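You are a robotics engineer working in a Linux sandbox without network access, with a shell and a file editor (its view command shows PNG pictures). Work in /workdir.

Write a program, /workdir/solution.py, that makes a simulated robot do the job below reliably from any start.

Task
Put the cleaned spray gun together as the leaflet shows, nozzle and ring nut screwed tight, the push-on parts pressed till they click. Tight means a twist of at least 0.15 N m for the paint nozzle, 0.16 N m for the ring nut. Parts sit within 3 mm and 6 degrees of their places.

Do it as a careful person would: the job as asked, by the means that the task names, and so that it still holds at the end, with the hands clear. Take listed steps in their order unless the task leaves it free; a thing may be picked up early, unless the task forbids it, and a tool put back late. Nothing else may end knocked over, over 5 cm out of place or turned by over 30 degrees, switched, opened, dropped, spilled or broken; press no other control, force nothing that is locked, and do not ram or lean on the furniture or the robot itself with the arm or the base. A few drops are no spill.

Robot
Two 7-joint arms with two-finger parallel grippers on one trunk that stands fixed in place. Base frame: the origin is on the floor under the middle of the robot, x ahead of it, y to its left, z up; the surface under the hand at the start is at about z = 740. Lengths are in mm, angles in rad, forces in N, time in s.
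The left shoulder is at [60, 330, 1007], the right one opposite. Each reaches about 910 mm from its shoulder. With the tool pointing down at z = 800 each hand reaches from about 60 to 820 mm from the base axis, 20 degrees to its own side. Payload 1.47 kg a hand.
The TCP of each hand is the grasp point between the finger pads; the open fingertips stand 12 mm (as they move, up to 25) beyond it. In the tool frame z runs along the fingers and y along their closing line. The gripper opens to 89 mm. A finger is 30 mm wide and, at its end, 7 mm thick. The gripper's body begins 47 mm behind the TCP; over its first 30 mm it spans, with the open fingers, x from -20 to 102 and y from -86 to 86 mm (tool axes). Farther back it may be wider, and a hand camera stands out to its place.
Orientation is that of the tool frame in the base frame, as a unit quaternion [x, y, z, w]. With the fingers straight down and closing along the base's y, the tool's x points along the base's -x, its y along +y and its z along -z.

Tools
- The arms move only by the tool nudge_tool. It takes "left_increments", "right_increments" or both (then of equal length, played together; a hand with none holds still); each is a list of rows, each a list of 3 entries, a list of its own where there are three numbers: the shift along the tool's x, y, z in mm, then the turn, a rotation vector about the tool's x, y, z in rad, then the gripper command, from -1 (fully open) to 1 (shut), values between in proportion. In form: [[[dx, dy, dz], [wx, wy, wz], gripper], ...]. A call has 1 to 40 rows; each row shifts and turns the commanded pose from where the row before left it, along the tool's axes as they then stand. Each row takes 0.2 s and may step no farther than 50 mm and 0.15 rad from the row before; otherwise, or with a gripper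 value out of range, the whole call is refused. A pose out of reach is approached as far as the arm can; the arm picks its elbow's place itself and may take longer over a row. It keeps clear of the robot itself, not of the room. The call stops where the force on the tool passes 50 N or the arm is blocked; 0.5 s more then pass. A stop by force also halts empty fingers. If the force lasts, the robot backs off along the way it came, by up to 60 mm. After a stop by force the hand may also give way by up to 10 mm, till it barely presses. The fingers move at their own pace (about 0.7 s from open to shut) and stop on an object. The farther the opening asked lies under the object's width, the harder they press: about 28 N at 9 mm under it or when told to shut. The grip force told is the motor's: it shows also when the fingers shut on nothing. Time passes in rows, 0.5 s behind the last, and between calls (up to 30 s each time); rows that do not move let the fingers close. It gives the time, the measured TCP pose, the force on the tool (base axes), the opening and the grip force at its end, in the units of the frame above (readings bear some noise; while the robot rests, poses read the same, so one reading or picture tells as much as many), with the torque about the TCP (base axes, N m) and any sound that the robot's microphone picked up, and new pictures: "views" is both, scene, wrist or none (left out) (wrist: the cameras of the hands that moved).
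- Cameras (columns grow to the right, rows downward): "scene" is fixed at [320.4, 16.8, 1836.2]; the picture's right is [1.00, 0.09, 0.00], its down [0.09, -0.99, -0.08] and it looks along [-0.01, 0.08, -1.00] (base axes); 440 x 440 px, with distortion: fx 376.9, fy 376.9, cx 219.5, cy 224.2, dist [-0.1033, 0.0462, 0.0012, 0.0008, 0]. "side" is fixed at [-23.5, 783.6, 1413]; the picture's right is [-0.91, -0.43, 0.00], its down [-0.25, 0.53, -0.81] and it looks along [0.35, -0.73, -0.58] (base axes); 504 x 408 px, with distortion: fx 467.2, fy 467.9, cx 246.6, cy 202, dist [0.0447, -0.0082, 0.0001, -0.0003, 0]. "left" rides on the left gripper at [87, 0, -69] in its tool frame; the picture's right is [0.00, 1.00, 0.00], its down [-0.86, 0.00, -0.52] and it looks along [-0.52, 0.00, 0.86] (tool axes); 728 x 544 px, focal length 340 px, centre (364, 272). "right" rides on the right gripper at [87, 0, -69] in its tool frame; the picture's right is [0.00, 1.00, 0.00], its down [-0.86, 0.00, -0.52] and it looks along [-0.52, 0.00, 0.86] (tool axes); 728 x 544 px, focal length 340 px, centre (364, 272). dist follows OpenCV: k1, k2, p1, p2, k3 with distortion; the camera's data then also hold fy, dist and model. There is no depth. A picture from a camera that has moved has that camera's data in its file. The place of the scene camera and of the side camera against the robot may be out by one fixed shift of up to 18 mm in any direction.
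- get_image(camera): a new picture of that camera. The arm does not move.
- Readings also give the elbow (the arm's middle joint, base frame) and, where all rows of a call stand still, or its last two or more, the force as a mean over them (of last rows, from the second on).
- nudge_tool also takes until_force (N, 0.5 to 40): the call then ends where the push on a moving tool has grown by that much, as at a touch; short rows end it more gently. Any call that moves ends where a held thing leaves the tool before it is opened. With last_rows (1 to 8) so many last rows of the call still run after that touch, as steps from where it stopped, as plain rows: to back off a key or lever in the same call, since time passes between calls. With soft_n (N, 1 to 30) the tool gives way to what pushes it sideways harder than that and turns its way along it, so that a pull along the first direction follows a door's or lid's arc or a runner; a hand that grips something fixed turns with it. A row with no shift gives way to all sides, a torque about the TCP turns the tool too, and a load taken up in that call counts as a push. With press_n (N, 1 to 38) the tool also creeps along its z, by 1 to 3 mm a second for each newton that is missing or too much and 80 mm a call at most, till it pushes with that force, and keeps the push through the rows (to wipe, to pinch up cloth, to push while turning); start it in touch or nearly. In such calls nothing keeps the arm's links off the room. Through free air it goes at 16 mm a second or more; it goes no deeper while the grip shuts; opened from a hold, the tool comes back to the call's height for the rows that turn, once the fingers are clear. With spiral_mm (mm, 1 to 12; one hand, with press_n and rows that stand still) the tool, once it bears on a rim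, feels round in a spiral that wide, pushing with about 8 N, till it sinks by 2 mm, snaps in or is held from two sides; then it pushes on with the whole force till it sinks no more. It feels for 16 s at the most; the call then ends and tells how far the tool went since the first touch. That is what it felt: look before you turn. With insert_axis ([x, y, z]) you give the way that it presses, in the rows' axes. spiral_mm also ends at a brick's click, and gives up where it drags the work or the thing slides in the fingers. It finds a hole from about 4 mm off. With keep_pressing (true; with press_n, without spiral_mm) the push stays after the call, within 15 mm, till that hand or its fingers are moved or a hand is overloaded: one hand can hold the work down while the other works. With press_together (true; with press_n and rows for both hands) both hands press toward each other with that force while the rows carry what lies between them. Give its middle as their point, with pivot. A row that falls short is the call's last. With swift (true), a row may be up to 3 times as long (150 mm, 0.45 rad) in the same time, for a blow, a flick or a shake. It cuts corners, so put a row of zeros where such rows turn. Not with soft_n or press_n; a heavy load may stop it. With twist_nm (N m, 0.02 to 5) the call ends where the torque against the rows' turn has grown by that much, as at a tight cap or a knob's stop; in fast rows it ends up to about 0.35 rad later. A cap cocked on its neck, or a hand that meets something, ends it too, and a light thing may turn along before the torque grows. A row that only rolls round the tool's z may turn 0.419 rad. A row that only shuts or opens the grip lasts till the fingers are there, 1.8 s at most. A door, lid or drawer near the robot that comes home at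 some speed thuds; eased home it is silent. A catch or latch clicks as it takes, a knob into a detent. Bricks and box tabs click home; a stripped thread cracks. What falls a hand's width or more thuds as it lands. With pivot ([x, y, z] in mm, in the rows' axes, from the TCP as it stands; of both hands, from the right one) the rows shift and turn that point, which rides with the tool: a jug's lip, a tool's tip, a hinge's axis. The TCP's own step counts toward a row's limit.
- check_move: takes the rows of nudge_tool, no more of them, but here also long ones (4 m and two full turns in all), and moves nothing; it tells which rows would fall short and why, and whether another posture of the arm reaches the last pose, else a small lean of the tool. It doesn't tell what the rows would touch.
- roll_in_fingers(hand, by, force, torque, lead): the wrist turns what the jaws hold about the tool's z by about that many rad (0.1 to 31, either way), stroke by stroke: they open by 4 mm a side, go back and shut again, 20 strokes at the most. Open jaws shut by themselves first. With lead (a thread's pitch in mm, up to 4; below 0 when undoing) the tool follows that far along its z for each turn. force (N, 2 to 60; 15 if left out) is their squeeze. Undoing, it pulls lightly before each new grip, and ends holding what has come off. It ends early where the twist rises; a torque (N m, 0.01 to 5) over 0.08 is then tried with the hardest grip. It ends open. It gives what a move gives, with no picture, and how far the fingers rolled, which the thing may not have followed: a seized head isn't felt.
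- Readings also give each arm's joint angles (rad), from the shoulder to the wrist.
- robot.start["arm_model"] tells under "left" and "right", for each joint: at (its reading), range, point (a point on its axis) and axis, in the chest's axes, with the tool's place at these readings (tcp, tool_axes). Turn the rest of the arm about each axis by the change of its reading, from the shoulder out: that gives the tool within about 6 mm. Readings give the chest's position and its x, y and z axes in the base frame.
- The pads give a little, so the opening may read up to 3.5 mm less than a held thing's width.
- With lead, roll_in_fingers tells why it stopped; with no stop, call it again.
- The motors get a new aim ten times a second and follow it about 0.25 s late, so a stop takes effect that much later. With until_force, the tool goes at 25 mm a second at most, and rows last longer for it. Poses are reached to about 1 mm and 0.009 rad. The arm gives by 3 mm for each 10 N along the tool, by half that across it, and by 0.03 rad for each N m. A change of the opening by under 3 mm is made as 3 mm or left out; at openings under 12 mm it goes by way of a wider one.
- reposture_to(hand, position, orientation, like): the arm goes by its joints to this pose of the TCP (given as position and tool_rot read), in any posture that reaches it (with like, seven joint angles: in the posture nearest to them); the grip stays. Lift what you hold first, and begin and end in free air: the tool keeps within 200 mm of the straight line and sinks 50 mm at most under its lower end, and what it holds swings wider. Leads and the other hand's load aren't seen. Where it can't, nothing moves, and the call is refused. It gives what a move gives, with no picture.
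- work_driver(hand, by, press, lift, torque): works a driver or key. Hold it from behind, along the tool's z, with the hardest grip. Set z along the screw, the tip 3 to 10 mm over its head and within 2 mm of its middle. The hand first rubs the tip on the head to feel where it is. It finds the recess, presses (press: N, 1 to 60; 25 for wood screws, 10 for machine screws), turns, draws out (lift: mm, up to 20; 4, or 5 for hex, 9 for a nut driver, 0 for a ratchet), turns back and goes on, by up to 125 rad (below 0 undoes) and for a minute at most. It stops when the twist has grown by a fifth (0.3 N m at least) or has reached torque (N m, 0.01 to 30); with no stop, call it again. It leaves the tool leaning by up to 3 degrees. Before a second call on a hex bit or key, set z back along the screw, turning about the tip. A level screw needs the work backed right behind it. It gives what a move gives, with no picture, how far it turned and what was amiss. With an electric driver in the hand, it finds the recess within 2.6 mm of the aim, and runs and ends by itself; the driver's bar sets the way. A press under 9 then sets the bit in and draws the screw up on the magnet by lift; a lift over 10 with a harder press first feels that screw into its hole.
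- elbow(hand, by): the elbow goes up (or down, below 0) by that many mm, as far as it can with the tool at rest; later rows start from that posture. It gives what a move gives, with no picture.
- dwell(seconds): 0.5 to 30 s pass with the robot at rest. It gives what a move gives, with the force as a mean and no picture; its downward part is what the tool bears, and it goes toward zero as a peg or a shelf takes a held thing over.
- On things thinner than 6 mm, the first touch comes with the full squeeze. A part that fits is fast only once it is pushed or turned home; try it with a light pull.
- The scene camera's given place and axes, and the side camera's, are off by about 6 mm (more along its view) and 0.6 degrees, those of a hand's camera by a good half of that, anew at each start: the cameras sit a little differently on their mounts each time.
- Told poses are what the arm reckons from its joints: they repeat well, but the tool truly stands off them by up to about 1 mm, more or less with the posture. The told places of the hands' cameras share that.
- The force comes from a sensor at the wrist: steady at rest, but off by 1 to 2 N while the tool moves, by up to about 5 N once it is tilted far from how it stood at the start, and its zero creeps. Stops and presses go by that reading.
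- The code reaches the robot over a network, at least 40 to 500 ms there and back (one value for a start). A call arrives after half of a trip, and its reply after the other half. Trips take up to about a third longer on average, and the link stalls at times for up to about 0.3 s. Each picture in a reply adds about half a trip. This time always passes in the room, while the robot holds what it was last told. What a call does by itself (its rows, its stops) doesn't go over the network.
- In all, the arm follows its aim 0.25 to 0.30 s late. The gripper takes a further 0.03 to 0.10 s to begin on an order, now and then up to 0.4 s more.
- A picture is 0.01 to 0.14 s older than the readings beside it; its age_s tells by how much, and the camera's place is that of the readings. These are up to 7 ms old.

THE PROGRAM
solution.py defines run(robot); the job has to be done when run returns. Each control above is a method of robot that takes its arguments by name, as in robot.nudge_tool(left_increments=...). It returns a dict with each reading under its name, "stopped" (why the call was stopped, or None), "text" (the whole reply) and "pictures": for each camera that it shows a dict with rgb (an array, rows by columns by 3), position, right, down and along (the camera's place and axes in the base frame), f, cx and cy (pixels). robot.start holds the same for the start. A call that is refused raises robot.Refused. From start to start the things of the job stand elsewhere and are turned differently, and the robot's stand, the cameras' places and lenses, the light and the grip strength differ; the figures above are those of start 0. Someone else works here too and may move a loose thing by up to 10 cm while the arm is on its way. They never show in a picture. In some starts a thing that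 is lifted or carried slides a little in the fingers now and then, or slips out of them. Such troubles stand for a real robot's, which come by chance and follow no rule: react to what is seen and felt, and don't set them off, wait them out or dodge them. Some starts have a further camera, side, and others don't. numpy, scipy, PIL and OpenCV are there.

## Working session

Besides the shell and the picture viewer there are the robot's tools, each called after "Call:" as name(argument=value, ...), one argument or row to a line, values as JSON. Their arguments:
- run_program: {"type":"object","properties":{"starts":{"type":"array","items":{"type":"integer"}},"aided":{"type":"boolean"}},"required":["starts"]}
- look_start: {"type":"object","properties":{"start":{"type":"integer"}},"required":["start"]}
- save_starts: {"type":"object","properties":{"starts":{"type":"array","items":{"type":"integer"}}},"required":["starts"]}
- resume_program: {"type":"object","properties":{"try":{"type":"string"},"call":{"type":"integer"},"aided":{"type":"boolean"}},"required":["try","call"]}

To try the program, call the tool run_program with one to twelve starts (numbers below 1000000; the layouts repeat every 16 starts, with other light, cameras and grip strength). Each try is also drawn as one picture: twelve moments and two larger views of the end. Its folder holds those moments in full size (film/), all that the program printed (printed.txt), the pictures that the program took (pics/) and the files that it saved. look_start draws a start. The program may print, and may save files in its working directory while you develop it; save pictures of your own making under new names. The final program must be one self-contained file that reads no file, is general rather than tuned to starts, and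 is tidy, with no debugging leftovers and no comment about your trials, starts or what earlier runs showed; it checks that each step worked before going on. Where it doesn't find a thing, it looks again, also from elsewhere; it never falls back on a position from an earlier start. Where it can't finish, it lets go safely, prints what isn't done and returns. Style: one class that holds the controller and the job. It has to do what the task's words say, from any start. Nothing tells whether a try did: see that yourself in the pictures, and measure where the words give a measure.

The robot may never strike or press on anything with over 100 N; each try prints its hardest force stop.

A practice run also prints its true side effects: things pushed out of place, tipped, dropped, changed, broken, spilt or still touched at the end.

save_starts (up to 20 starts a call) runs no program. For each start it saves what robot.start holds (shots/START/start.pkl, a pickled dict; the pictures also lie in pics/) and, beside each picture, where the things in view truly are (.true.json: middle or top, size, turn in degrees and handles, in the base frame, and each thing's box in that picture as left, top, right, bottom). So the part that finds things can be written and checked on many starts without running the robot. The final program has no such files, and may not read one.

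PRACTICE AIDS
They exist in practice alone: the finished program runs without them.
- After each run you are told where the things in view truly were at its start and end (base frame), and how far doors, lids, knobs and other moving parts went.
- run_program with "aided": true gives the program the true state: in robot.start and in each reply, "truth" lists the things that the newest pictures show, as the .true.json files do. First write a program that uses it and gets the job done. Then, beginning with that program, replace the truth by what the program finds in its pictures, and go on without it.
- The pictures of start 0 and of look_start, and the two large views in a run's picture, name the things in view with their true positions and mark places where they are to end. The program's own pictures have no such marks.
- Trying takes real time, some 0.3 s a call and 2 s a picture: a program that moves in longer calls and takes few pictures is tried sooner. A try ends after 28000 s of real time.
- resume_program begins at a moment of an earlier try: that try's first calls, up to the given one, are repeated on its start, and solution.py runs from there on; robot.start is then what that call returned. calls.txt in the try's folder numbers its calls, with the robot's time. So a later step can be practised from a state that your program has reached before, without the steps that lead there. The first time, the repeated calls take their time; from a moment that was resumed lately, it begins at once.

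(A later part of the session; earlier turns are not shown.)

Call:
run_program(
  starts=[0],
  aided=true,
)

```text
start 0: the program ran to its end; ended at 28 s after 24 calls; force stops 0; side effects: none; picture: runs/002_start0/film.png
truly, at the start (base frame, mm): valve spring middle [444.0, 301.0, 764.0], turned 54.0 degrees; valve stem middle [375.0, 466.0, 766.0], turned -78.0 degrees; nozzle seal middle [275.0, 340.0, 757.0], turned -90.0 degrees; air baffle middle [651.0, 241.0, 746.0], turned 82.0 degrees; air cap middle [312.0, 114.0, 761.0], turned 6.0 degrees; air filter middle [223.0, 258.0, 761.0], turned 179.0 degrees; paint nozzle middle [212.0, 66.0, 754.0], turned -100.0 degrees; ring nut middle [474.0, 201.0, 760.0], turned -40.0 degrees; filter cover middle [351.0, 188.0, 756.0], turned 57.0 degrees; fan knob middle [498.0, 116.0, 748.0], turned 22.0 degrees; cup gasket middle [473.0, -217.0, 775.0], turned 180.0 degrees; suction tube middle [364.0, -210.0, 763.0], turned 0.0 degrees; tube strainer middle [281.0, -214.0, 764.0], turned 180.0 degrees; leaflet middle [711.0, -35.0, 873.0], turned -83.0 degrees; flow cup middle [460.0, 560.0, 781.0], turned -90.0 degrees; paint sieve middle [360.0, 560.0, 762.0], turned -90.0 degrees
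truly, at the end (base frame, mm): valve spring middle [444.0, 301.0, 764.0], turned 54.0 degrees; valve stem middle [375.0, 466.0, 766.0], turned -78.0 degrees; nozzle seal middle [275.0, 340.0, 757.0], turned -90.0 degrees; air baffle middle [651.0, 241.0, 746.0], turned 82.0 degrees; air cap middle [312.0, 114.0, 761.0], turned 6.0 degrees; air filter middle [223.0, 258.0, 761.0], turned 179.0 degrees; paint nozzle middle [212.0, 66.0, 754.0], turned -100.0 degrees; ring nut middle [474.0, 201.0, 760.0], turned -40.0 degrees; filter cover middle [351.0, 188.0, 756.0], turned 57.0 degrees; fan knob middle [498.0, 116.0, 748.0], turned 22.0 degrees; cup gasket middle [473.0, -217.0, 775.0], turned 180.0 degrees; suction tube middle [364.0, -210.0, 763.0], turned 0.0 degrees; tube strainer middle [281.0, -214.0, 764.0], turned 180.0 degrees; leaflet middle [711.0, -35.0, 873.0], turned -83.0 degrees; flow cup middle [460.0, 560.0, 781.0], turned -90.0 degrees; paint sieve middle [360.0, 560.0, 762.0], turned -90.0 degrees
/workdir/runs/002_start0 ['.link', 'solution.py', 'printed.txt', 'pics'] True 3.13.15 (main, Aug  5 2026, 12:25:43) [GCC 15.3.0] 2
['Refused', 'start']
go right [ 420.  -82. 1061.] err [-0.3 -0.3  0. ] [ 0.002 -0.002  0.   ] None 1.4
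time: 1.4
left_position: [464.8, 378.0, 1088.4]
left_tool_rot: [0.0, 1.0, 0.0, 0.0]
left_contact_force: [0.0, 0.2, 0.2]
left_ft_torque: [-0.03, 0.01, 0.0]
left_grip_width: 88.8
left_grasp_force: 0.1
left_joint angles: [-1.278, -0.454, 0.915, 1.929, 0.354, 1.508, 2.702]
left_elbow: [70.9, 223.1, 1284.2]
right_position: [419.7, -82.3, 1061.0]
right_tool_rot: [0.0, 1.0, 0.001, 0.001]
right_contact_force: [0.0, 0.1, -0.2]
right_ft_torque: [-0.03, 0.0, 0.01]
right_grip_width: 88.8
right_grasp_force: 0.1
right_joint angles: [0.065, -0.168, 0.492, 1.93, 0.082, 1.358, -2.608]
right_elbow: [55.2, -305.0, 1304.0]
right joints allow a turn about the tool's z of: [6.283, -0.349]
chest position: [0.0, 0.0, 1006.9]
chest axes: [[1.0, -0.0001, 0.0], [0.0001, 1.0, 0.0], [0.0, 0.0, 1.0]]
go right [ 576.6  -51.5 1038.5] err [-0.2  0.6 -0.4] [-0.006  0.002  0.004] None 3.1
go right [ 696.9   94.2 1019.2] err [ 0.5 -0.9  2.4] [ 0.005  0.    -0.006] None 5.8
go right [ 712.8  -34.8 1019.2] err [ 0.5  1.9 -1.2] [ 0.002 -0.002  0.006] None 8.2
go right [ 728.6 -163.8 1019.2] err [ 0.3 -1.3  0.6] [-0.     0.006 -0.003] None 9.8
go right [653.3  88.9 952.8] err [ 0.3 -1.  -2.1] [-0.001 -0.003  0.003] None 13.2
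go right [669.1 -40.1 952.8] err [-1.2  1.4  1.1] [-0.004 -0.    -0.004] None 15.5
go right [ 684.9 -169.2  952.8] err [ 0.6 -1.1 -0.8] [ 0.003  0.    -0.   ] None 17.2
go right [620.5  84.9 903. ] err [-0.3 -1.3  0.7] [0.003 0.    0.003] None 20.2
go right [636.3 -44.2 903. ] err [-0.9  1.2  0.2] [-0.004 -0.     0.004] None 21.7
go right [ 652.2 -173.2  903. ] err [0.3 0.3 0.7] [ 0.003 -0.002  0.004] None 23.2
go right [ 450.  -50. 1000.] err [ 1.5  1.3 -0.7] [-0.004 -0.002 -0.006] None 26.2
go right [403.  20. 950.] err [-0.7  0.6  0. ] [ 0.     0.004 -0.006] None 27.5
```

```bash
cd /workdir; ls runs/002_start0 runs/002_start0/pics; cat runs/002_start0/calls.txt | head -30
```

```text
runs/002_start0:
calls.txt
film
film.png
pics
printed.txt
solution.py

runs/002_start0/pics:
000_left.json
000_left.png
000_right.json
000_right.png
000_scene.json
000_scene.png
000_side.json
000_side.png
003_right.json
003_right.png
006_right.json
006_right.png
008_right.json
008_right.png
010_right.json
010_right.png
013_right.json
013_right.png
015_right.json
015_right.png
017_right.json
017_right.png
020_right.json
020_right.png
022_right.json
022_right.png
024_right.json
024_right.png
028_right.json
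028_right.png
1 1.4 s nudge_tool
2 3.1 s nudge_tool
3 3.2 s get_image
4 5.8 s nudge_tool
5 6.0 s get_image
6 8.2 s nudge_tool
7 8.3 s get_image
8 9.8 s nudge_tool
9 10.0 s get_image
10 13.2 s nudge_tool
11 13.3 s get_image
12 15.5 s nudge_tool
13 15.7 s get_image
14 17.2 s nudge_tool
15 17.3 s get_image
16 20.2 s nudge_tool
17 20.3 s get_image
18 21.7 s nudge_tool
19 21.8 s get_image
20 23.2 s nudge_tool
21 23.4 s get_image
22 26.2 s nudge_tool
23 27.5 s nudge_tool
24 27.6 s get_image
```

```bash
cd /workdir; cat > tmp/grid.py <<'EOF'
import sys,cv2,numpy as np
# grid.py out cols scale [rot] files...
out,cols,scale=sys.argv[1],int(sys.argv[2]),float(sys.argv[3])
fs=sys.argv[4:]; rot=False
if fs[0]=='rot': rot=True; fs=fs[1:]
ims=[]
for f in fs:
    im=cv2.imread(f)
    if rot: im=im[::-1,::-1].copy()
    im=cv2.resize(im,None,fx=scale,fy=scale,interpolation=cv2.INTER_CUBIC if scale>1 else cv2.INTER_AREA)
    cv2.putText(im,f.split('/')[-1][:-4],(5,18),0,0.55,(0,255,255),2)
    ims.append(im)
H=max(i.shape[0] for i in ims);W=max(i.shape[1] for i in ims)
ims=[cv2.copyMakeBorder(i,0,H-i.shape[0],0,W-i.shape[1],0) for i in ims]
while len(ims)%cols: ims.append(np.zeros_like(ims[0]))
cv2.imwrite(out,np.vstack([np.hstack(ims[i:i+cols]) for i in range(0,len(ims),cols)]))
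EOF
P=runs/002_start0/pics; python3 tmp/grid.py tmp/a.png 1 2 rot $P/003_right.png; python3 tmp/grid.py tmp/b.png 2 1.2 rot $P/006_right.png $P/010_right.png $P/020_right.png $P/024_right.png
```

```text
(no output)
```

View /workdir/tmp/a.png

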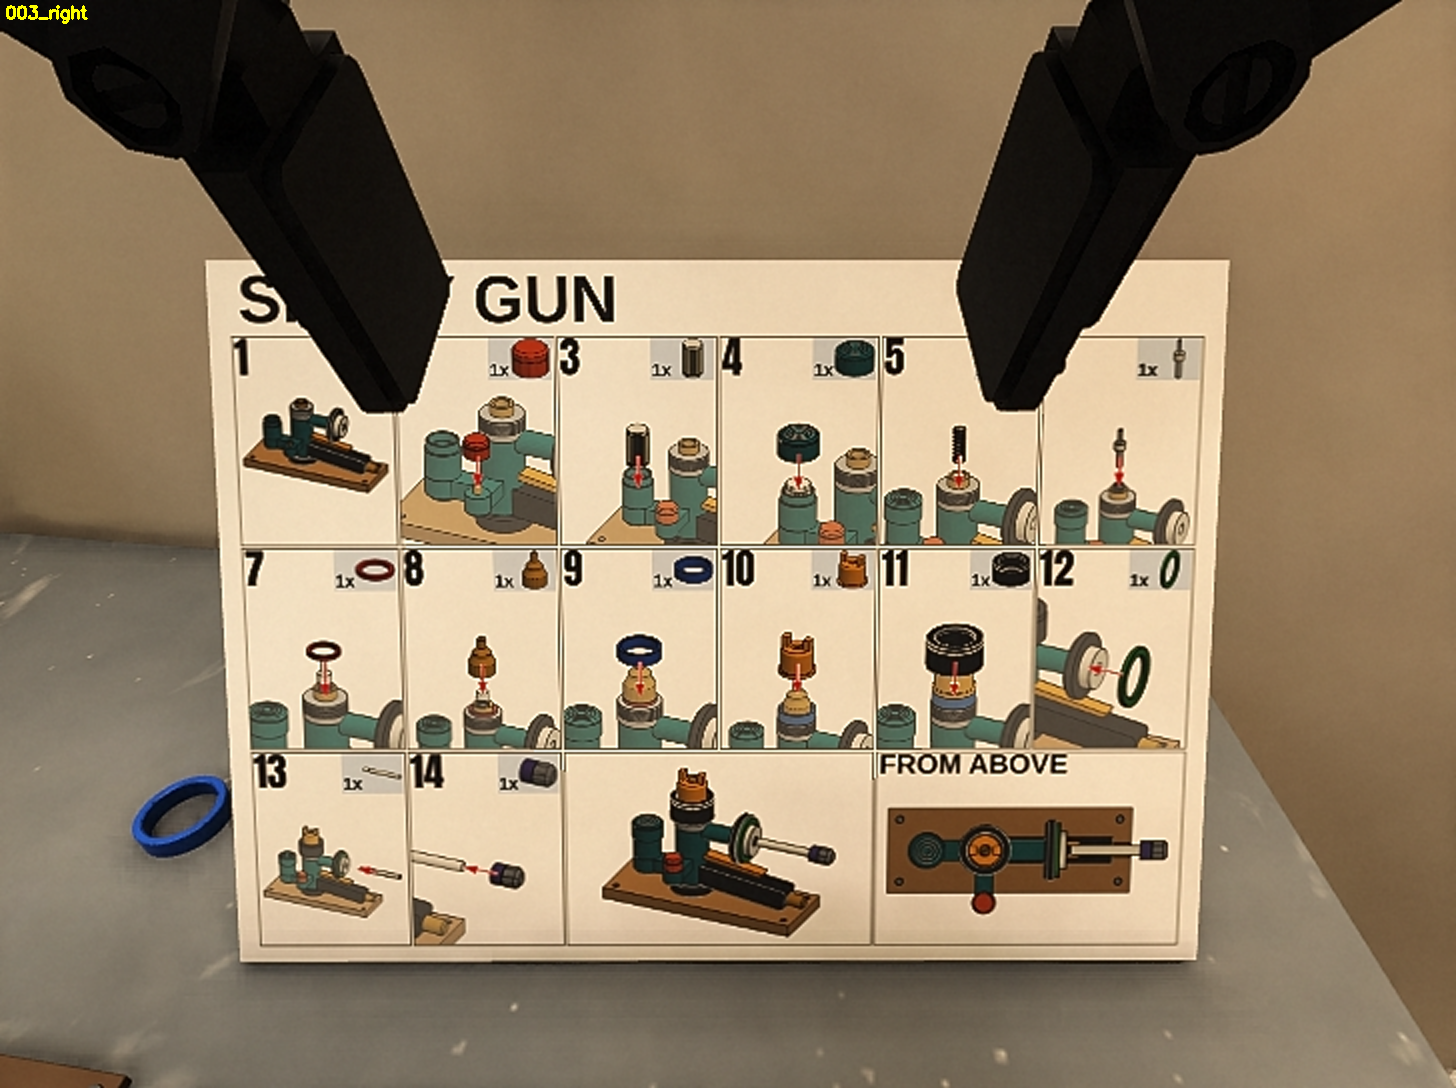

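View /workdir/tmp/b.png

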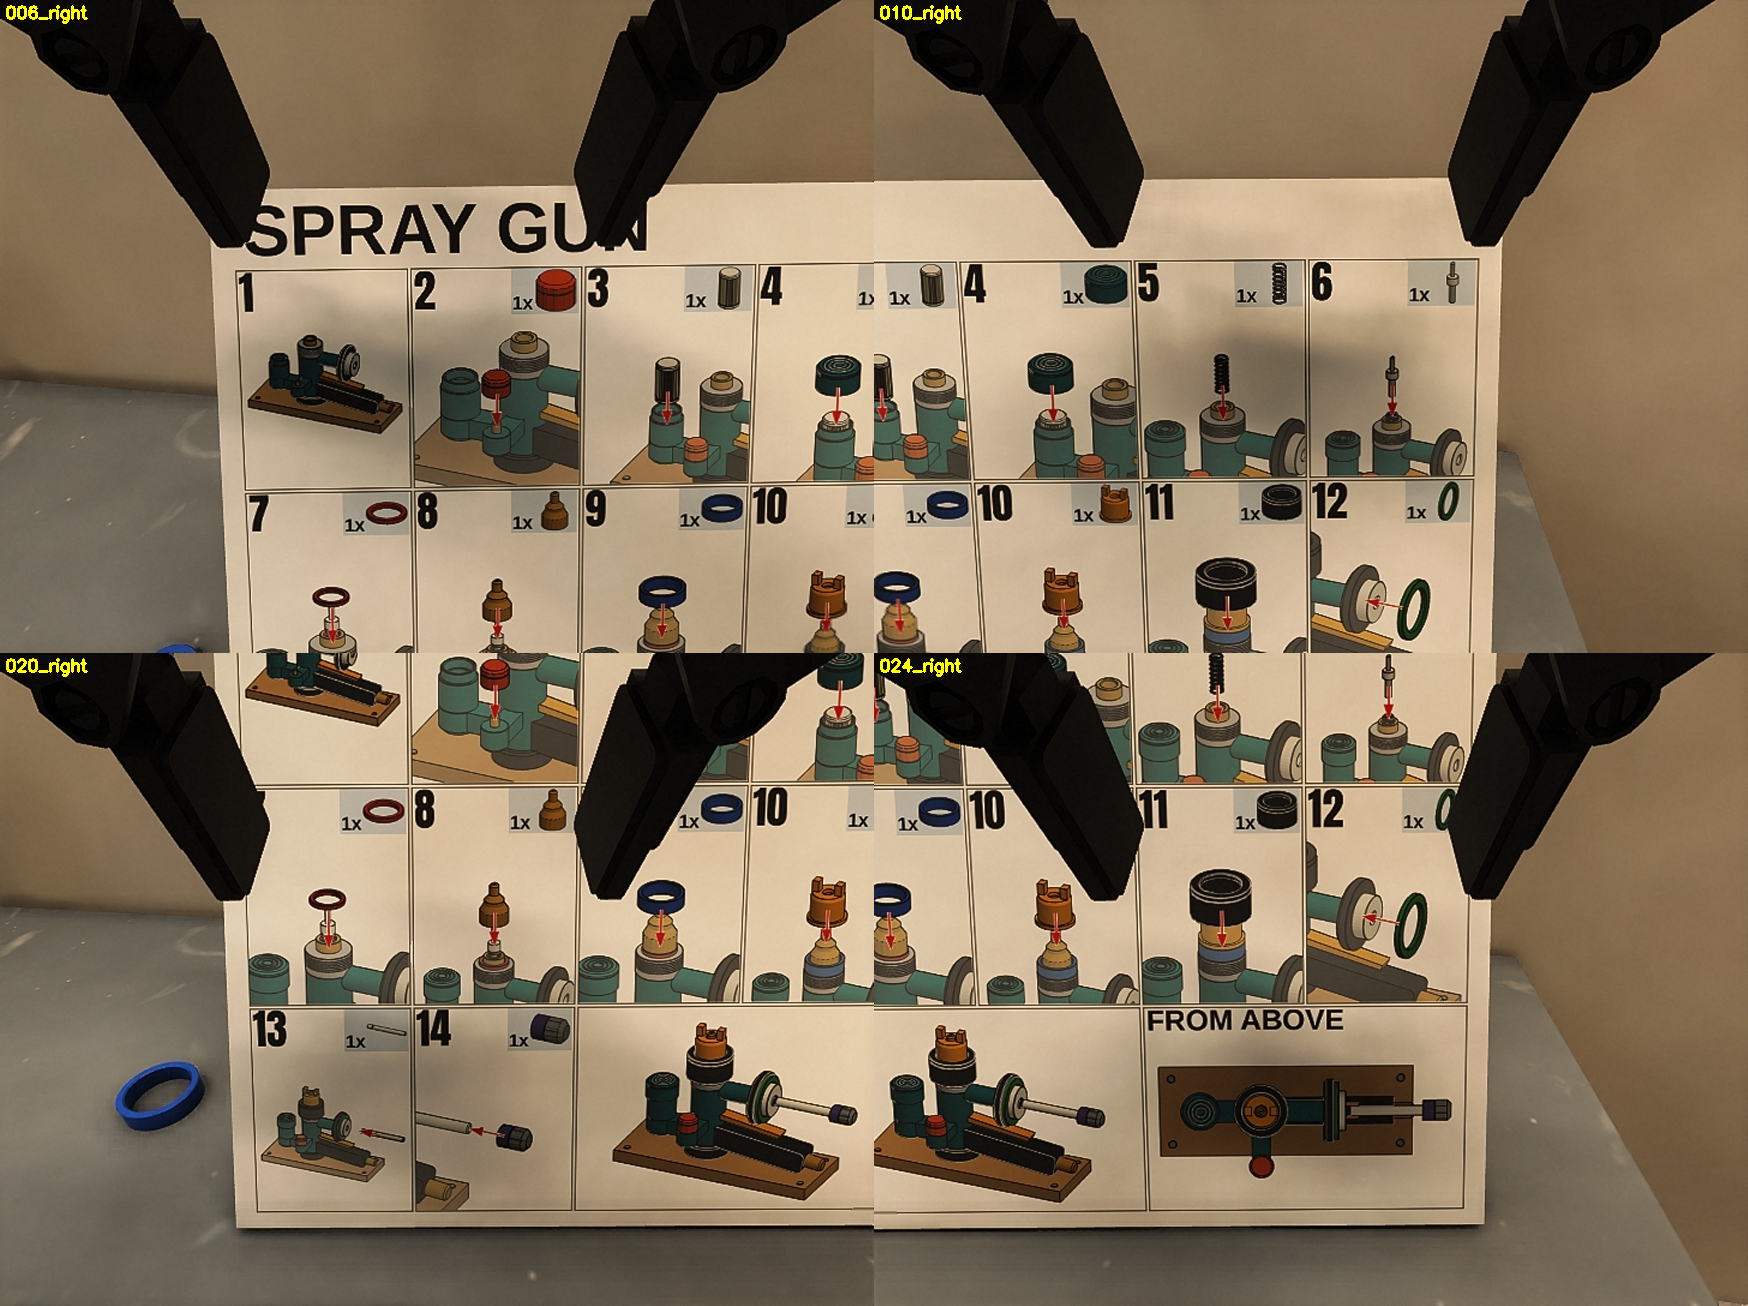

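```bash
cd /workdir; cat > tmp/crop.py <<'EOF'
import sys,cv2,numpy as np
# crop.py out cols scale file:x0,y0,x1,y1[:r] ...
out,cols,scale=sys.argv[1],int(sys.argv[2]),float(sys.argv[3])
ims=[]
for a in sys.argv[4:]:
    p=a.split(':'); im=cv2.imread(p[0])
    if len(p)>2: im=im[::-1,::-1]
    x0,y0,x1,y1=map(int,p[1].split(','))
    im=cv2.resize(im[y0:y1,x0:x1],None,fx=scale,fy=scale,interpolation=cv2.INTER_CUBIC)
    cv2.putText(im,p[0].split('/')[-1][:-4],(5,18),0,0.55,(0,255,255),2)
    ims.append(im)
H=max(i.shape[0] for i in ims);W=max(i.shape[1] for i in ims)
ims=[cv2.copyMakeBorder(i,0,H-i.shape[0],0,W-i.shape[1],0) for i in ims]
while len(ims)%cols: ims.append(np.zeros_like(ims[0]))
cv2.imwrite(out,np.vstack([np.hstack(ims[i:i+cols]) for i in range(0,len(ims),cols)]))
EOF
P=runs/002_start0/pics; python3 tmp/crop.py tmp/a.png 1 3 $P/024_right.png:0,280,510,470:r $P/022_right.png:100,100,640,300:r; cat $P/028_right.json
```

```text
{"position": [315.3, 21.3, 1019.7], "right": [0.0059, 1.0, 0.0001], "down": [0.8575, -0.0051, 0.5145], "along": [0.5145, -0.0029, -0.8575], "f": 340.5, "cx": 364.0, "cy": 272.0, "age_s": 0.041}
```

View /workdir/tmp/a.png

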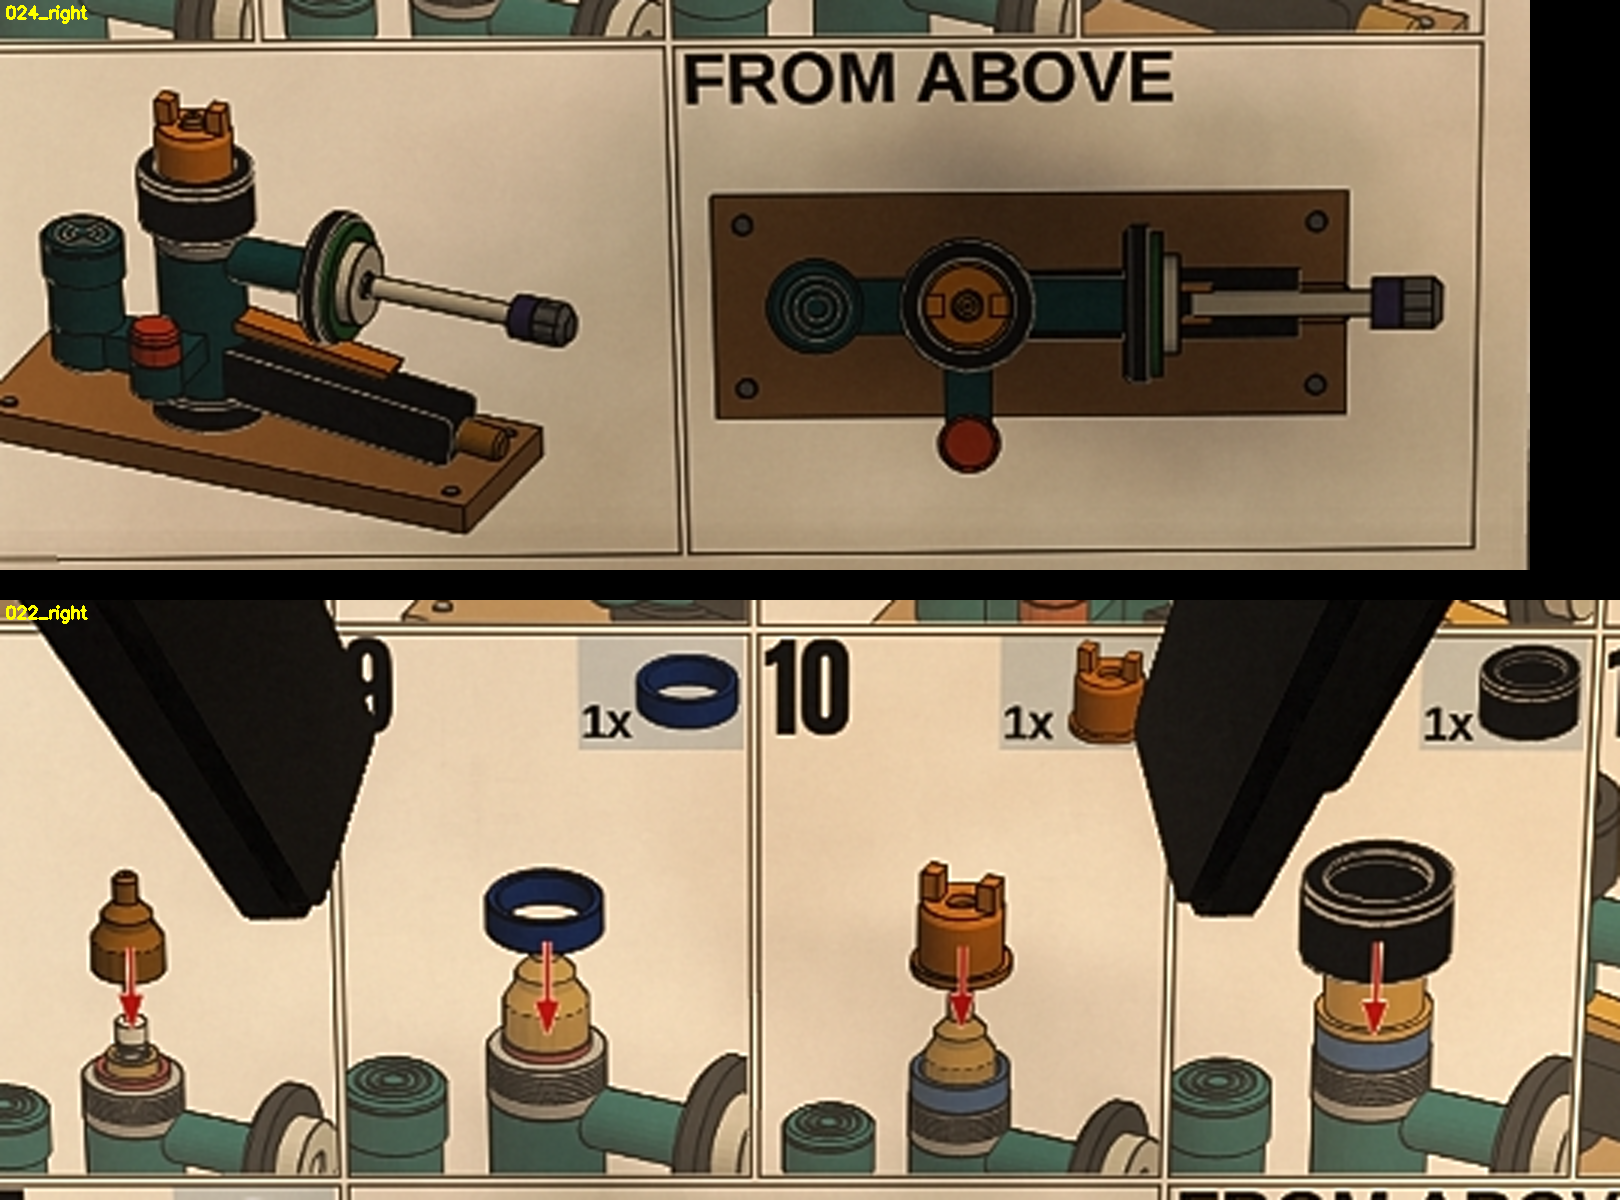

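View /workdir/runs/002_start0/film.png

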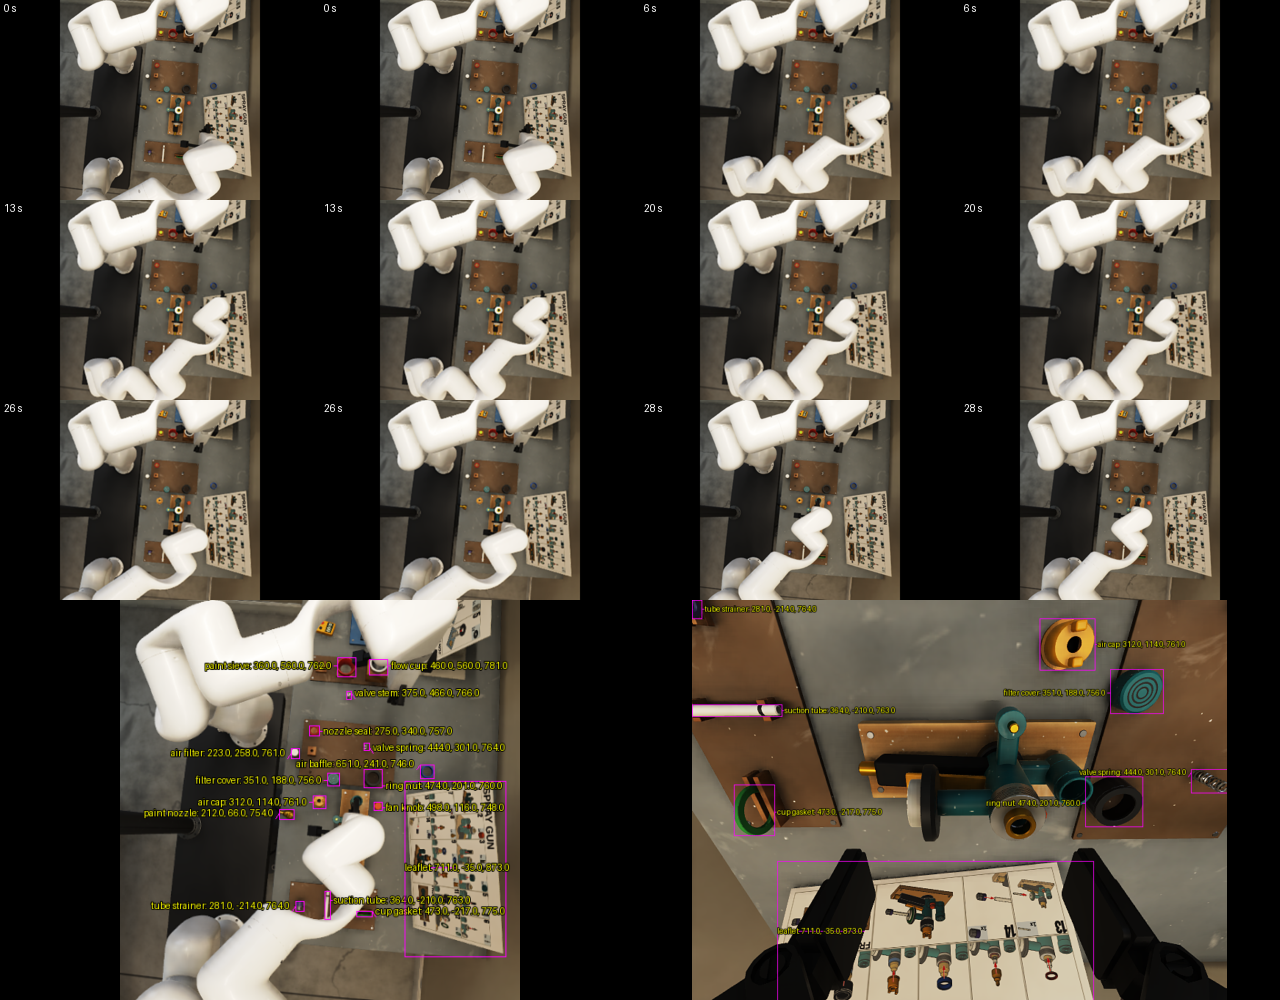

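```bash
cd /workdir; cat > lib.py <<'EOF'
import numpy as np, os, sys, cv2, time, pickle
from scipy.spatial.transform import Rotation as Rot
DOWN=np.array([[-1.,0,0],[0,1,0],[0,0,-1]])
def rz(a): return Rot.from_rotvec([0,0,a]).as_matrix()
def ry(a): return Rot.from_rotvec([0,a,0]).as_matrix()
def rx(a): return Rot.from_rotvec([a,0,0]).as_matrix()
rad=np.radians
np.set_printoptions(suppress=True,precision=3,linewidth=160)
class J:
    def __init__(s,r):
        s.r=r; s.last=r.start; s.g={'left':-1,'right':-1}; s.n=0
    def pose(s,h):
        return np.array(s.last[h+'_position']),Rot.from_quat(s.last[h+'_tool_rot']).as_matrix()
    def go(s,h,p,R,step=45,quiet=False,**k):
        p0,R0=s.pose(h); p=np.array(p,float)
        w=Rot.from_matrix(R0.T@R).as_rotvec()
        n=int(max(1,np.ceil(np.linalg.norm(p-p0)/step),np.ceil(np.linalg.norm(w)/0.14)))
        rows=[];Rc=R0
        for i in range(n):
            rows.append([(Rc.T@(p-p0)/n).tolist(),(w/n).tolist(),s.g[h]]); Rc=Rc@Rot.from_rotvec(w/n).as_matrix()
        s.last=s.r.nudge_tool(**{h+'_increments':rows},**k)
        p1,R1=s.pose(h)
        if not quiet: print('go',h,p.round(1),'err',(p1-p).round(1),Rot.from_matrix(R1@R.T).as_rotvec().round(3),s.last['stopped'],s.last['time'],s.last[h+'_contact_force'])
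    def snap(s,h,name):
        r=s.r.get_image(camera=h); p=r['pictures'][h]
        os.makedirs('my',exist_ok=True)
        pickle.dump(dict(pic=p,truth=r.get('truth'),pos=s.last[h+'_position'] if h in s.g else None,rot=s.last[h+'_tool_rot'] if h in s.g else None),open(f'my/{name}.pkl','wb'))
        cv2.imwrite(f'my/{name}.png',p['rgb'][:,:,::-1])
        return p
    def look(s,h,target,along,dist,right=(0,1,0),name='x'):
        a=np.array(along,float);a/=np.linalg.norm(a)
        r=np.array(right,float); r-=a*(r@a); r/=np.linalg.norm(r)
        d=np.cross(a,r)
        C=np.array([r,d,a]).T
        Ct=np.array([[0,1,0],[-0.856,0,-0.517],[-0.517,0,0.856]]).T
        R=C@Ct.T
        c=np.array(target)-a*dist
        s.go(h,c-R@np.array([87,0,-69]),R)
        return s.snap(h,name)
EOF
cat > solution.py <<'EOF'
import sys; sys.path.insert(0,'/workdir')
from lib import *
def run(robot):
    j=J(robot)
    T={t['name']:np.array(t['centre']) for t in robot.start['truth']} if isinstance(robot.start['truth'],list) else None
    print(type(robot.start['truth']))
    if T is None: T={t['name']:np.array(t['centre']) for t in robot.start['truth']['things']}
    h='right'
    j.go('left',[350,500,1050],DOWN)
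    j.go(h,[420,-82,1061],DOWN)
    G=np.array([420,40,860.])
    j.look(h,G,[0,0,-1],170,name='g0')
    j.look(h,G+[0,-80,0],[0,0,-1],170,name='g1')
    j.look(h,G+[0,70,0],[0,0,-1],170,name='g2')
    j.look(h,G+[-60,0,0],[0,0,-1],170,name='g3')
    j.look(h,G,[0.5,0,-0.86],170,name='g4')
    j.look(h,G+[0,0,-20],[0.86,0,-0.5],180,name='g5')
    j.look(h,G+[0,-70,-20],[0.86,0,-0.5],180,name='g6')
    j.go(h,[400,-100,1000],DOWN)
    j.look(h,G+[0,-70,-20],[0,0.7,-0.7],180,right=(-1,0,0),name='g7')
    j.look(h,G+[0,-70,-20],[0,0.94,-0.34],190,right=(-1,0,0),name='g8')
    j.go(h,[400,-150,950],rz(rad(90))@DOWN)
    for n in ['cup gasket','suction tube','tube strainer']:
        p=T[n]
        j.go(h,p+[0,0,70],rz(rad(90))@DOWN); j.snap(h,n.split()[1]+'0')
    for n in ['tube strainer','suction tube','cup gasket']:
        p=T[n]
        j.go(h,p+[0,0,70],DOWN); j.snap(h,n.split()[1]+'1')
    j.go(h,[350,-300,1000],DOWN)
    h='left'
    for n in ['valve stem','nozzle seal','valve spring','air baffle','ring nut','fan knob','filter cover','air filter','air cap','paint nozzle']:
        p=T[n]
        q=j.pose(h)[0]
        j.go(h,[q[0],q[1],940],DOWN); j.go(h,[p[0],p[1],940],DOWN)
        j.go(h,[p[0]+10,p[1],820],DOWN); j.snap(h,n.split()[1]+'0')
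    j.go(h,[350,300,1000],DOWN)
EOF
```

```text
(no output)
```

Call:
run_program(
  starts=[0],
  aided=true,
)

```text
start 0: the program ran to its end; ended at 82 s after 76 calls; force stops 0; side effects: none; picture: runs/003_start0/film.png
truly, at the start (base frame, mm): valve spring middle [444.0, 301.0, 764.0], turned 54.0 degrees; valve stem middle [375.0, 466.0, 766.0], turned -78.0 degrees; nozzle seal middle [275.0, 340.0, 757.0], turned -90.0 degrees; air baffle middle [651.0, 241.0, 746.0], turned 82.0 degrees; air cap middle [312.0, 114.0, 761.0], turned 6.0 degrees; air filter middle [223.0, 258.0, 761.0], turned 179.0 degrees; paint nozzle middle [212.0, 66.0, 754.0], turned -100.0 degrees; ring nut middle [474.0, 201.0, 760.0], turned -40.0 degrees; filter cover middle [351.0, 188.0, 756.0], turned 57.0 degrees; fan knob middle [498.0, 116.0, 748.0], turned 22.0 degrees; cup gasket middle [473.0, -217.0, 775.0], turned 180.0 degrees; suction tube middle [364.0, -210.0, 763.0], turned 0.0 degrees; tube strainer middle [281.0, -214.0, 764.0], turned 180.0 degrees; leaflet middle [711.0, -35.0, 873.0], turned -83.0 degrees; flow cup middle [460.0, 560.0, 781.0], turned -90.0 degrees; paint sieve middle [360.0, 560.0, 762.0], turned -90.0 degrees
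truly, at the end (base frame, mm): valve spring middle [444.0, 301.0, 764.0], turned 54.0 degrees; valve stem middle [375.0, 466.0, 766.0], turned -78.0 degrees; nozzle seal middle [275.0, 340.0, 757.0], turned -90.0 degrees; air baffle middle [651.0, 241.0, 746.0], turned 82.0 degrees; air cap middle [312.0, 114.0, 761.0], turned 6.0 degrees; air filter middle [223.0, 258.0, 761.0], turned 179.0 degrees; paint nozzle middle [212.0, 66.0, 754.0], turned -100.0 degrees; ring nut middle [474.0, 201.0, 760.0], turned -40.0 degrees; filter cover middle [351.0, 188.0, 756.0], turned 57.0 degrees; fan knob middle [498.0, 116.0, 748.0], turned 22.0 degrees; cup gasket middle [473.0, -217.0, 775.0], turned 180.0 degrees; suction tube middle [364.0, -210.0, 763.0], turned 0.0 degrees; tube strainer middle [281.0, -214.0, 764.0], turned 180.0 degrees; paint sieve middle [360.0, 560.0, 762.0], turned -90.0 degrees; flow cup middle [460.0, 560.0, 781.0], turned -90.0 degrees; bubble level middle [280.0, 560.0, 759.0], turned -90.0 degrees
, -0.1, 0.1]
go left [285. 340. 820.] err [-0.9 -1.1  1. ] [-0.004  0.012  0.006] None 43.9 [-0.3, 0.5, 0.3]
go left [284.1 338.9 940. ] err [0.1 0.7 0. ] [-0.002 -0.01   0.   ] None 45.5 [-0.2, 0.9, 0.1]
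go left [444. 301. 940.] err [ 0.   0.  -0.6] [-0.004  0.004  0.   ] None 47.2 [-0.2, 0.4, 0.0]
go left [454. 301. 820.] err [-0.4  0.4  0.2] [0.004 0.002 0.   ] None 48.6 [0.2, 0.3, 0.4]
go left [453.6 301.4 940. ] err [-0.7  0.4 -0.4] [ 0.004 -0.006  0.   ] None 50.3 [0.0, 0.3, -0.1]
go left [651. 241. 940.] err [-0.1 -1.3 -1.4] [-0.004  0.004  0.   ] None 52.1 [-0.2, 0.5, -0.1]
go left [661. 241. 820.] err [-0.8  0.7 -0.2] [-0.006  0.002 -0.002] None 53.4 [-1.4, 1.5, 2.4]
go left [660.2 241.7 940. ] err [ 0.1 -0.1  0.9] [ 0.008 -0.008  0.   ] None 55.0 [-0.3, 0.4, -0.3]
go left [474. 201. 940.] err [ 0.2 -0.7  1.5] [0.    0.002 0.   ] None 56.7 [-0.1, 0.8, -0.3]
go left [484. 201. 820.] err [-0.1 -0.2 -0.6] [0.002 0.01  0.   ] None 58.0 [-0.3, 0.3, -0.2]
go left [483.9 200.8 940. ] err [-1.1  0.1  0.1] [-0.006 -0.008  0.   ] None 59.5 [-0.2, 0.0, 0.0]
go left [498. 116. 940.] err [0.5 0.3 0.2] [0.004 0.004 0.002] None 60.6 [-0.4, 0.4, 0.4]
go left [508. 116. 820.] err [-0.4  0.2 -1.3] [0.    0.002 0.002] None 61.9 [0.6, 0.9, -0.5]
go left [507.6 116.2 940. ] err [-0.2 -0.2  0.8] [-0.002 -0.006  0.002] None 63.5 [0.0, 0.2, -0.3]
go left [351. 188. 940.] err [-0.7  0.5  0. ] [ 0.    -0.004 -0.008] None 65.0 [-0.6, 0.2, 0.1]
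go left [361. 188. 820.] err [-0.1  0.2  0.2] [0.002 0.01  0.   ] None 66.3 [-0.4, 0.8, -0.3]
go left [360.9 188.2 940. ] err [-0.1 -0.1  0.4] [-0.002 -0.006  0.004] None 67.9 [0.1, 0.3, 0.4]
go left [223. 258. 940.] err [ 40.6 -20.2  -0.5] [-0.002 -0.002 -0.002] None 69.2 [-0.2, 0.6, 0.2]
go left [233. 258. 820.] err [10.1 -6.2 40.2] [ 0.     0.004 -0.002] None 70.8 [-0.2, 0.2, -0.1]
go left [243.1 251.8 940. ] err [-0.3  0.2  0. ] [-0.002 -0.004  0.006] None 72.4 [0.3, 0.5, 0.2]
go left [312. 114. 940.] err [-0.9 -0.7 -0.6] [ 0.004  0.    -0.004] None 74.1 [-0.1, 0.9, 0.0]
go left [322. 114. 820.] err [0.6 0.3 0.5] [0.    0.002 0.   ] None 75.6 [-0.1, 0.4, -0.2]
go left [322.6 114.3 940. ] err [-0.8 -0.1 -0.2] [-0.002 -0.002  0.   ] None 77.2 [-0.3, 0.2, 0.0]
go left [212.  66. 940.] err [74.5 32.6 -0.6] [0. 0. 0.] None 78.3 [-0.1, 0.4, -0.1]
go left [222.  66. 820.] err [ 64.7  32.6 119.4] [0.    0.002 0.   ] None 79.2 [-0.2, 0.3, -0.1]
go left [ 350.  300. 1000.] err [-0.4 -0.7 -0.4] [0.    0.002 0.   ] None 81.9 [-0.2, 0.3, 0.0]
```

```bash
cd /workdir; head -32 runs/003_start0/printed.txt; P=runs/003_start0/my; python3 tmp/grid.py tmp/a.png 2 1.2 $P/g0.png $P/g2.png $P/g4.png $P/g5.png;  python3 tmp/grid.py tmp/b.png 2 1.2 $P/g1.png $P/g6.png $P/g7.png $P/g8.png
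```

```text
<class 'list'>
go left [ 350.  500. 1050.] err [-0.6  0.4 -0.3] [-0.004 -0.002  0.   ] None 1.5 [0.0, 0.2, 0.3]
go right [ 420.  -82. 1061.] err [-0.3 -0.3  0. ] [ 0.002 -0.002  0.   ] None 3.0 [0.1, 0.1, -0.3]
go right [458.8  40.  926. ] err [ 0.  -0.5  0.6] [-0.002 -0.    -0.001] None 5.5 [-0.5, 0.6, -0.3]
go right [458.8 -40.  926. ] err [-0.1  1.2 -0.4] [-0.002 -0.    -0.001] None 7.6 [-0.4, 0.2, -0.1]
go right [458.8 110.  926. ] err [-0.8 -0.8 -0.9] [-0.002  0.001  0.001] None 9.5 [-0.4, 0.7, 0.0]
go right [398.8  40.  926. ] err [-0.3 -0.4 -0.2] [0.007 0.003 0.002] None 11.1 [0.0, 0.2, -0.3]
go right [420.4  40.  936.5] err [1.1 0.2 0.3] [-0.002 -0.001  0.   ] None 12.8 [-0.2, 0.5, -0.5]
go right [373.8  40.  911.7] err [-0.5 -0.6  0.2] [-0.004 -0.     0.001] None 14.6 [-1.0, 0.3, -0.8]
go right [373.8 -30.  911.7] err [-0.   1.  -0.3] [ 0.004 -0.     0.001] None 16.1 [0.0, 0.3, 0.0]
go right [ 400. -100. 1000.] err [-0.4  0.7  0.2] [0.006 0.    0.002] None 17.8 [-0.3, 0.4, 0.0]
go right [420.  -56.3 921.1] err [-0.9 -4.3  5. ] [-0.018  0.018 -0.125] None 21.1 [0.3, -0.4, 0.1]
go right [420.  -97.6 905.7] err [-2.  36.2 21. ] [-0.447  0.046 -0.123] None 22.3 [0.2, 0.3, -0.1]
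go right [ 400. -150.  950.] err [ 14.3  77.7 -19.6] [ 0.208 -0.001 -0.122] None 23.4 [0.3, 0.4, -0.3]
go right [ 473. -217.  845.] err [-58.3 142.   84.2] [ 0.198 -0.003 -0.12 ] None 24.3 [-0.1, 0.0, -0.2]
go right [ 364. -210.  833.] err [ 45.7 126.8  90.2] [ 0.181 -0.006 -0.119] None 25.5 [-0.2, 0.2, 0.2]
go right [ 281. -214.  834.] err [62.7 67.  45.4] [ 0.091  0.003 -0.065] None 27.1 [0.4, 0.4, 0.4]
go right [ 281. -214.  834.] err [-0.9  0.   0.5] [-0.006 -0.002 -0.006] None 30.3 [-0.7, 0.2, -0.2]
go right [ 364. -210.  833.] err [ 1.4  0.1 -0.3] [0.    0.004 0.006] None 31.8 [0.1, 0.2, 0.0]
go right [ 473. -217.  845.] err [-1.  -0.5  0.5] [ 0.002 -0.002 -0.004] None 33.4 [0.1, 0.4, 0.4]
go right [ 350. -300. 1000.] err [-0.3 -0.4 -0.2] [ 0.002 -0.008 -0.004] None 35.3 [-0.5, 0.4, 0.5]
go left [350.  499.8 940. ] err [-0.2  0.4  0.6] [0.    0.002 0.   ] None 36.6 [0.1, 0.2, 0.2]
go left [375. 466. 940.] err [ 0.7 -0.8 -0.2] [0.002 0.002 0.002] None 37.5 [0.0, 0.3, 0.0]
go left [385. 466. 820.] err [ 0.3  0.2 -0.5] [-0.004 -0.004 -0.002] None 39.0 [0.0, 0.1, 0.0]
go left [385.3 466.2 940. ] err [-0.5  0.   0.9] [ 0.004 -0.004 -0.002] None 40.6 [0.1, 0.2, 0.2]
go left [275. 340. 940.] err [ 0.2 -0.2 -0.2] [ 0.004 -0.002 -0.002] None 42.2 [-0.4, -0.1, 0.1]
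go left [285. 340. 820.] err [-0.9 -1.1  1. ] [-0.004  0.012  0.006] None 43.9 [-0.3, 0.5, 0.3]
go left [284.1 338.9 940. ] err [0.1 0.7 0. ] [-0.002 -0.01   0.   ] None 45.5 [-0.2, 0.9, 0.1]
go left [444. 301. 940.] err [ 0.   0.  -0.6] [-0.004  0.004  0.   ] None 47.2 [-0.2, 0.4, 0.0]
go left [454. 301. 820.] err [-0.4  0.4  0.2] [0.004 0.002 0.   ] None 48.6 [0.2, 0.3, 0.4]
go left [453.6 301.4 940. ] err [-0.7  0.4 -0.4] [ 0.004 -0.006  0.   ] None 50.3 [0.0, 0.3, -0.1]
go left [651. 241. 940.] err [-0.1 -1.3 -1.4] [-0.004  0.004  0.   ] None 52.1 [-0.2, 0.5, -0.1]
```

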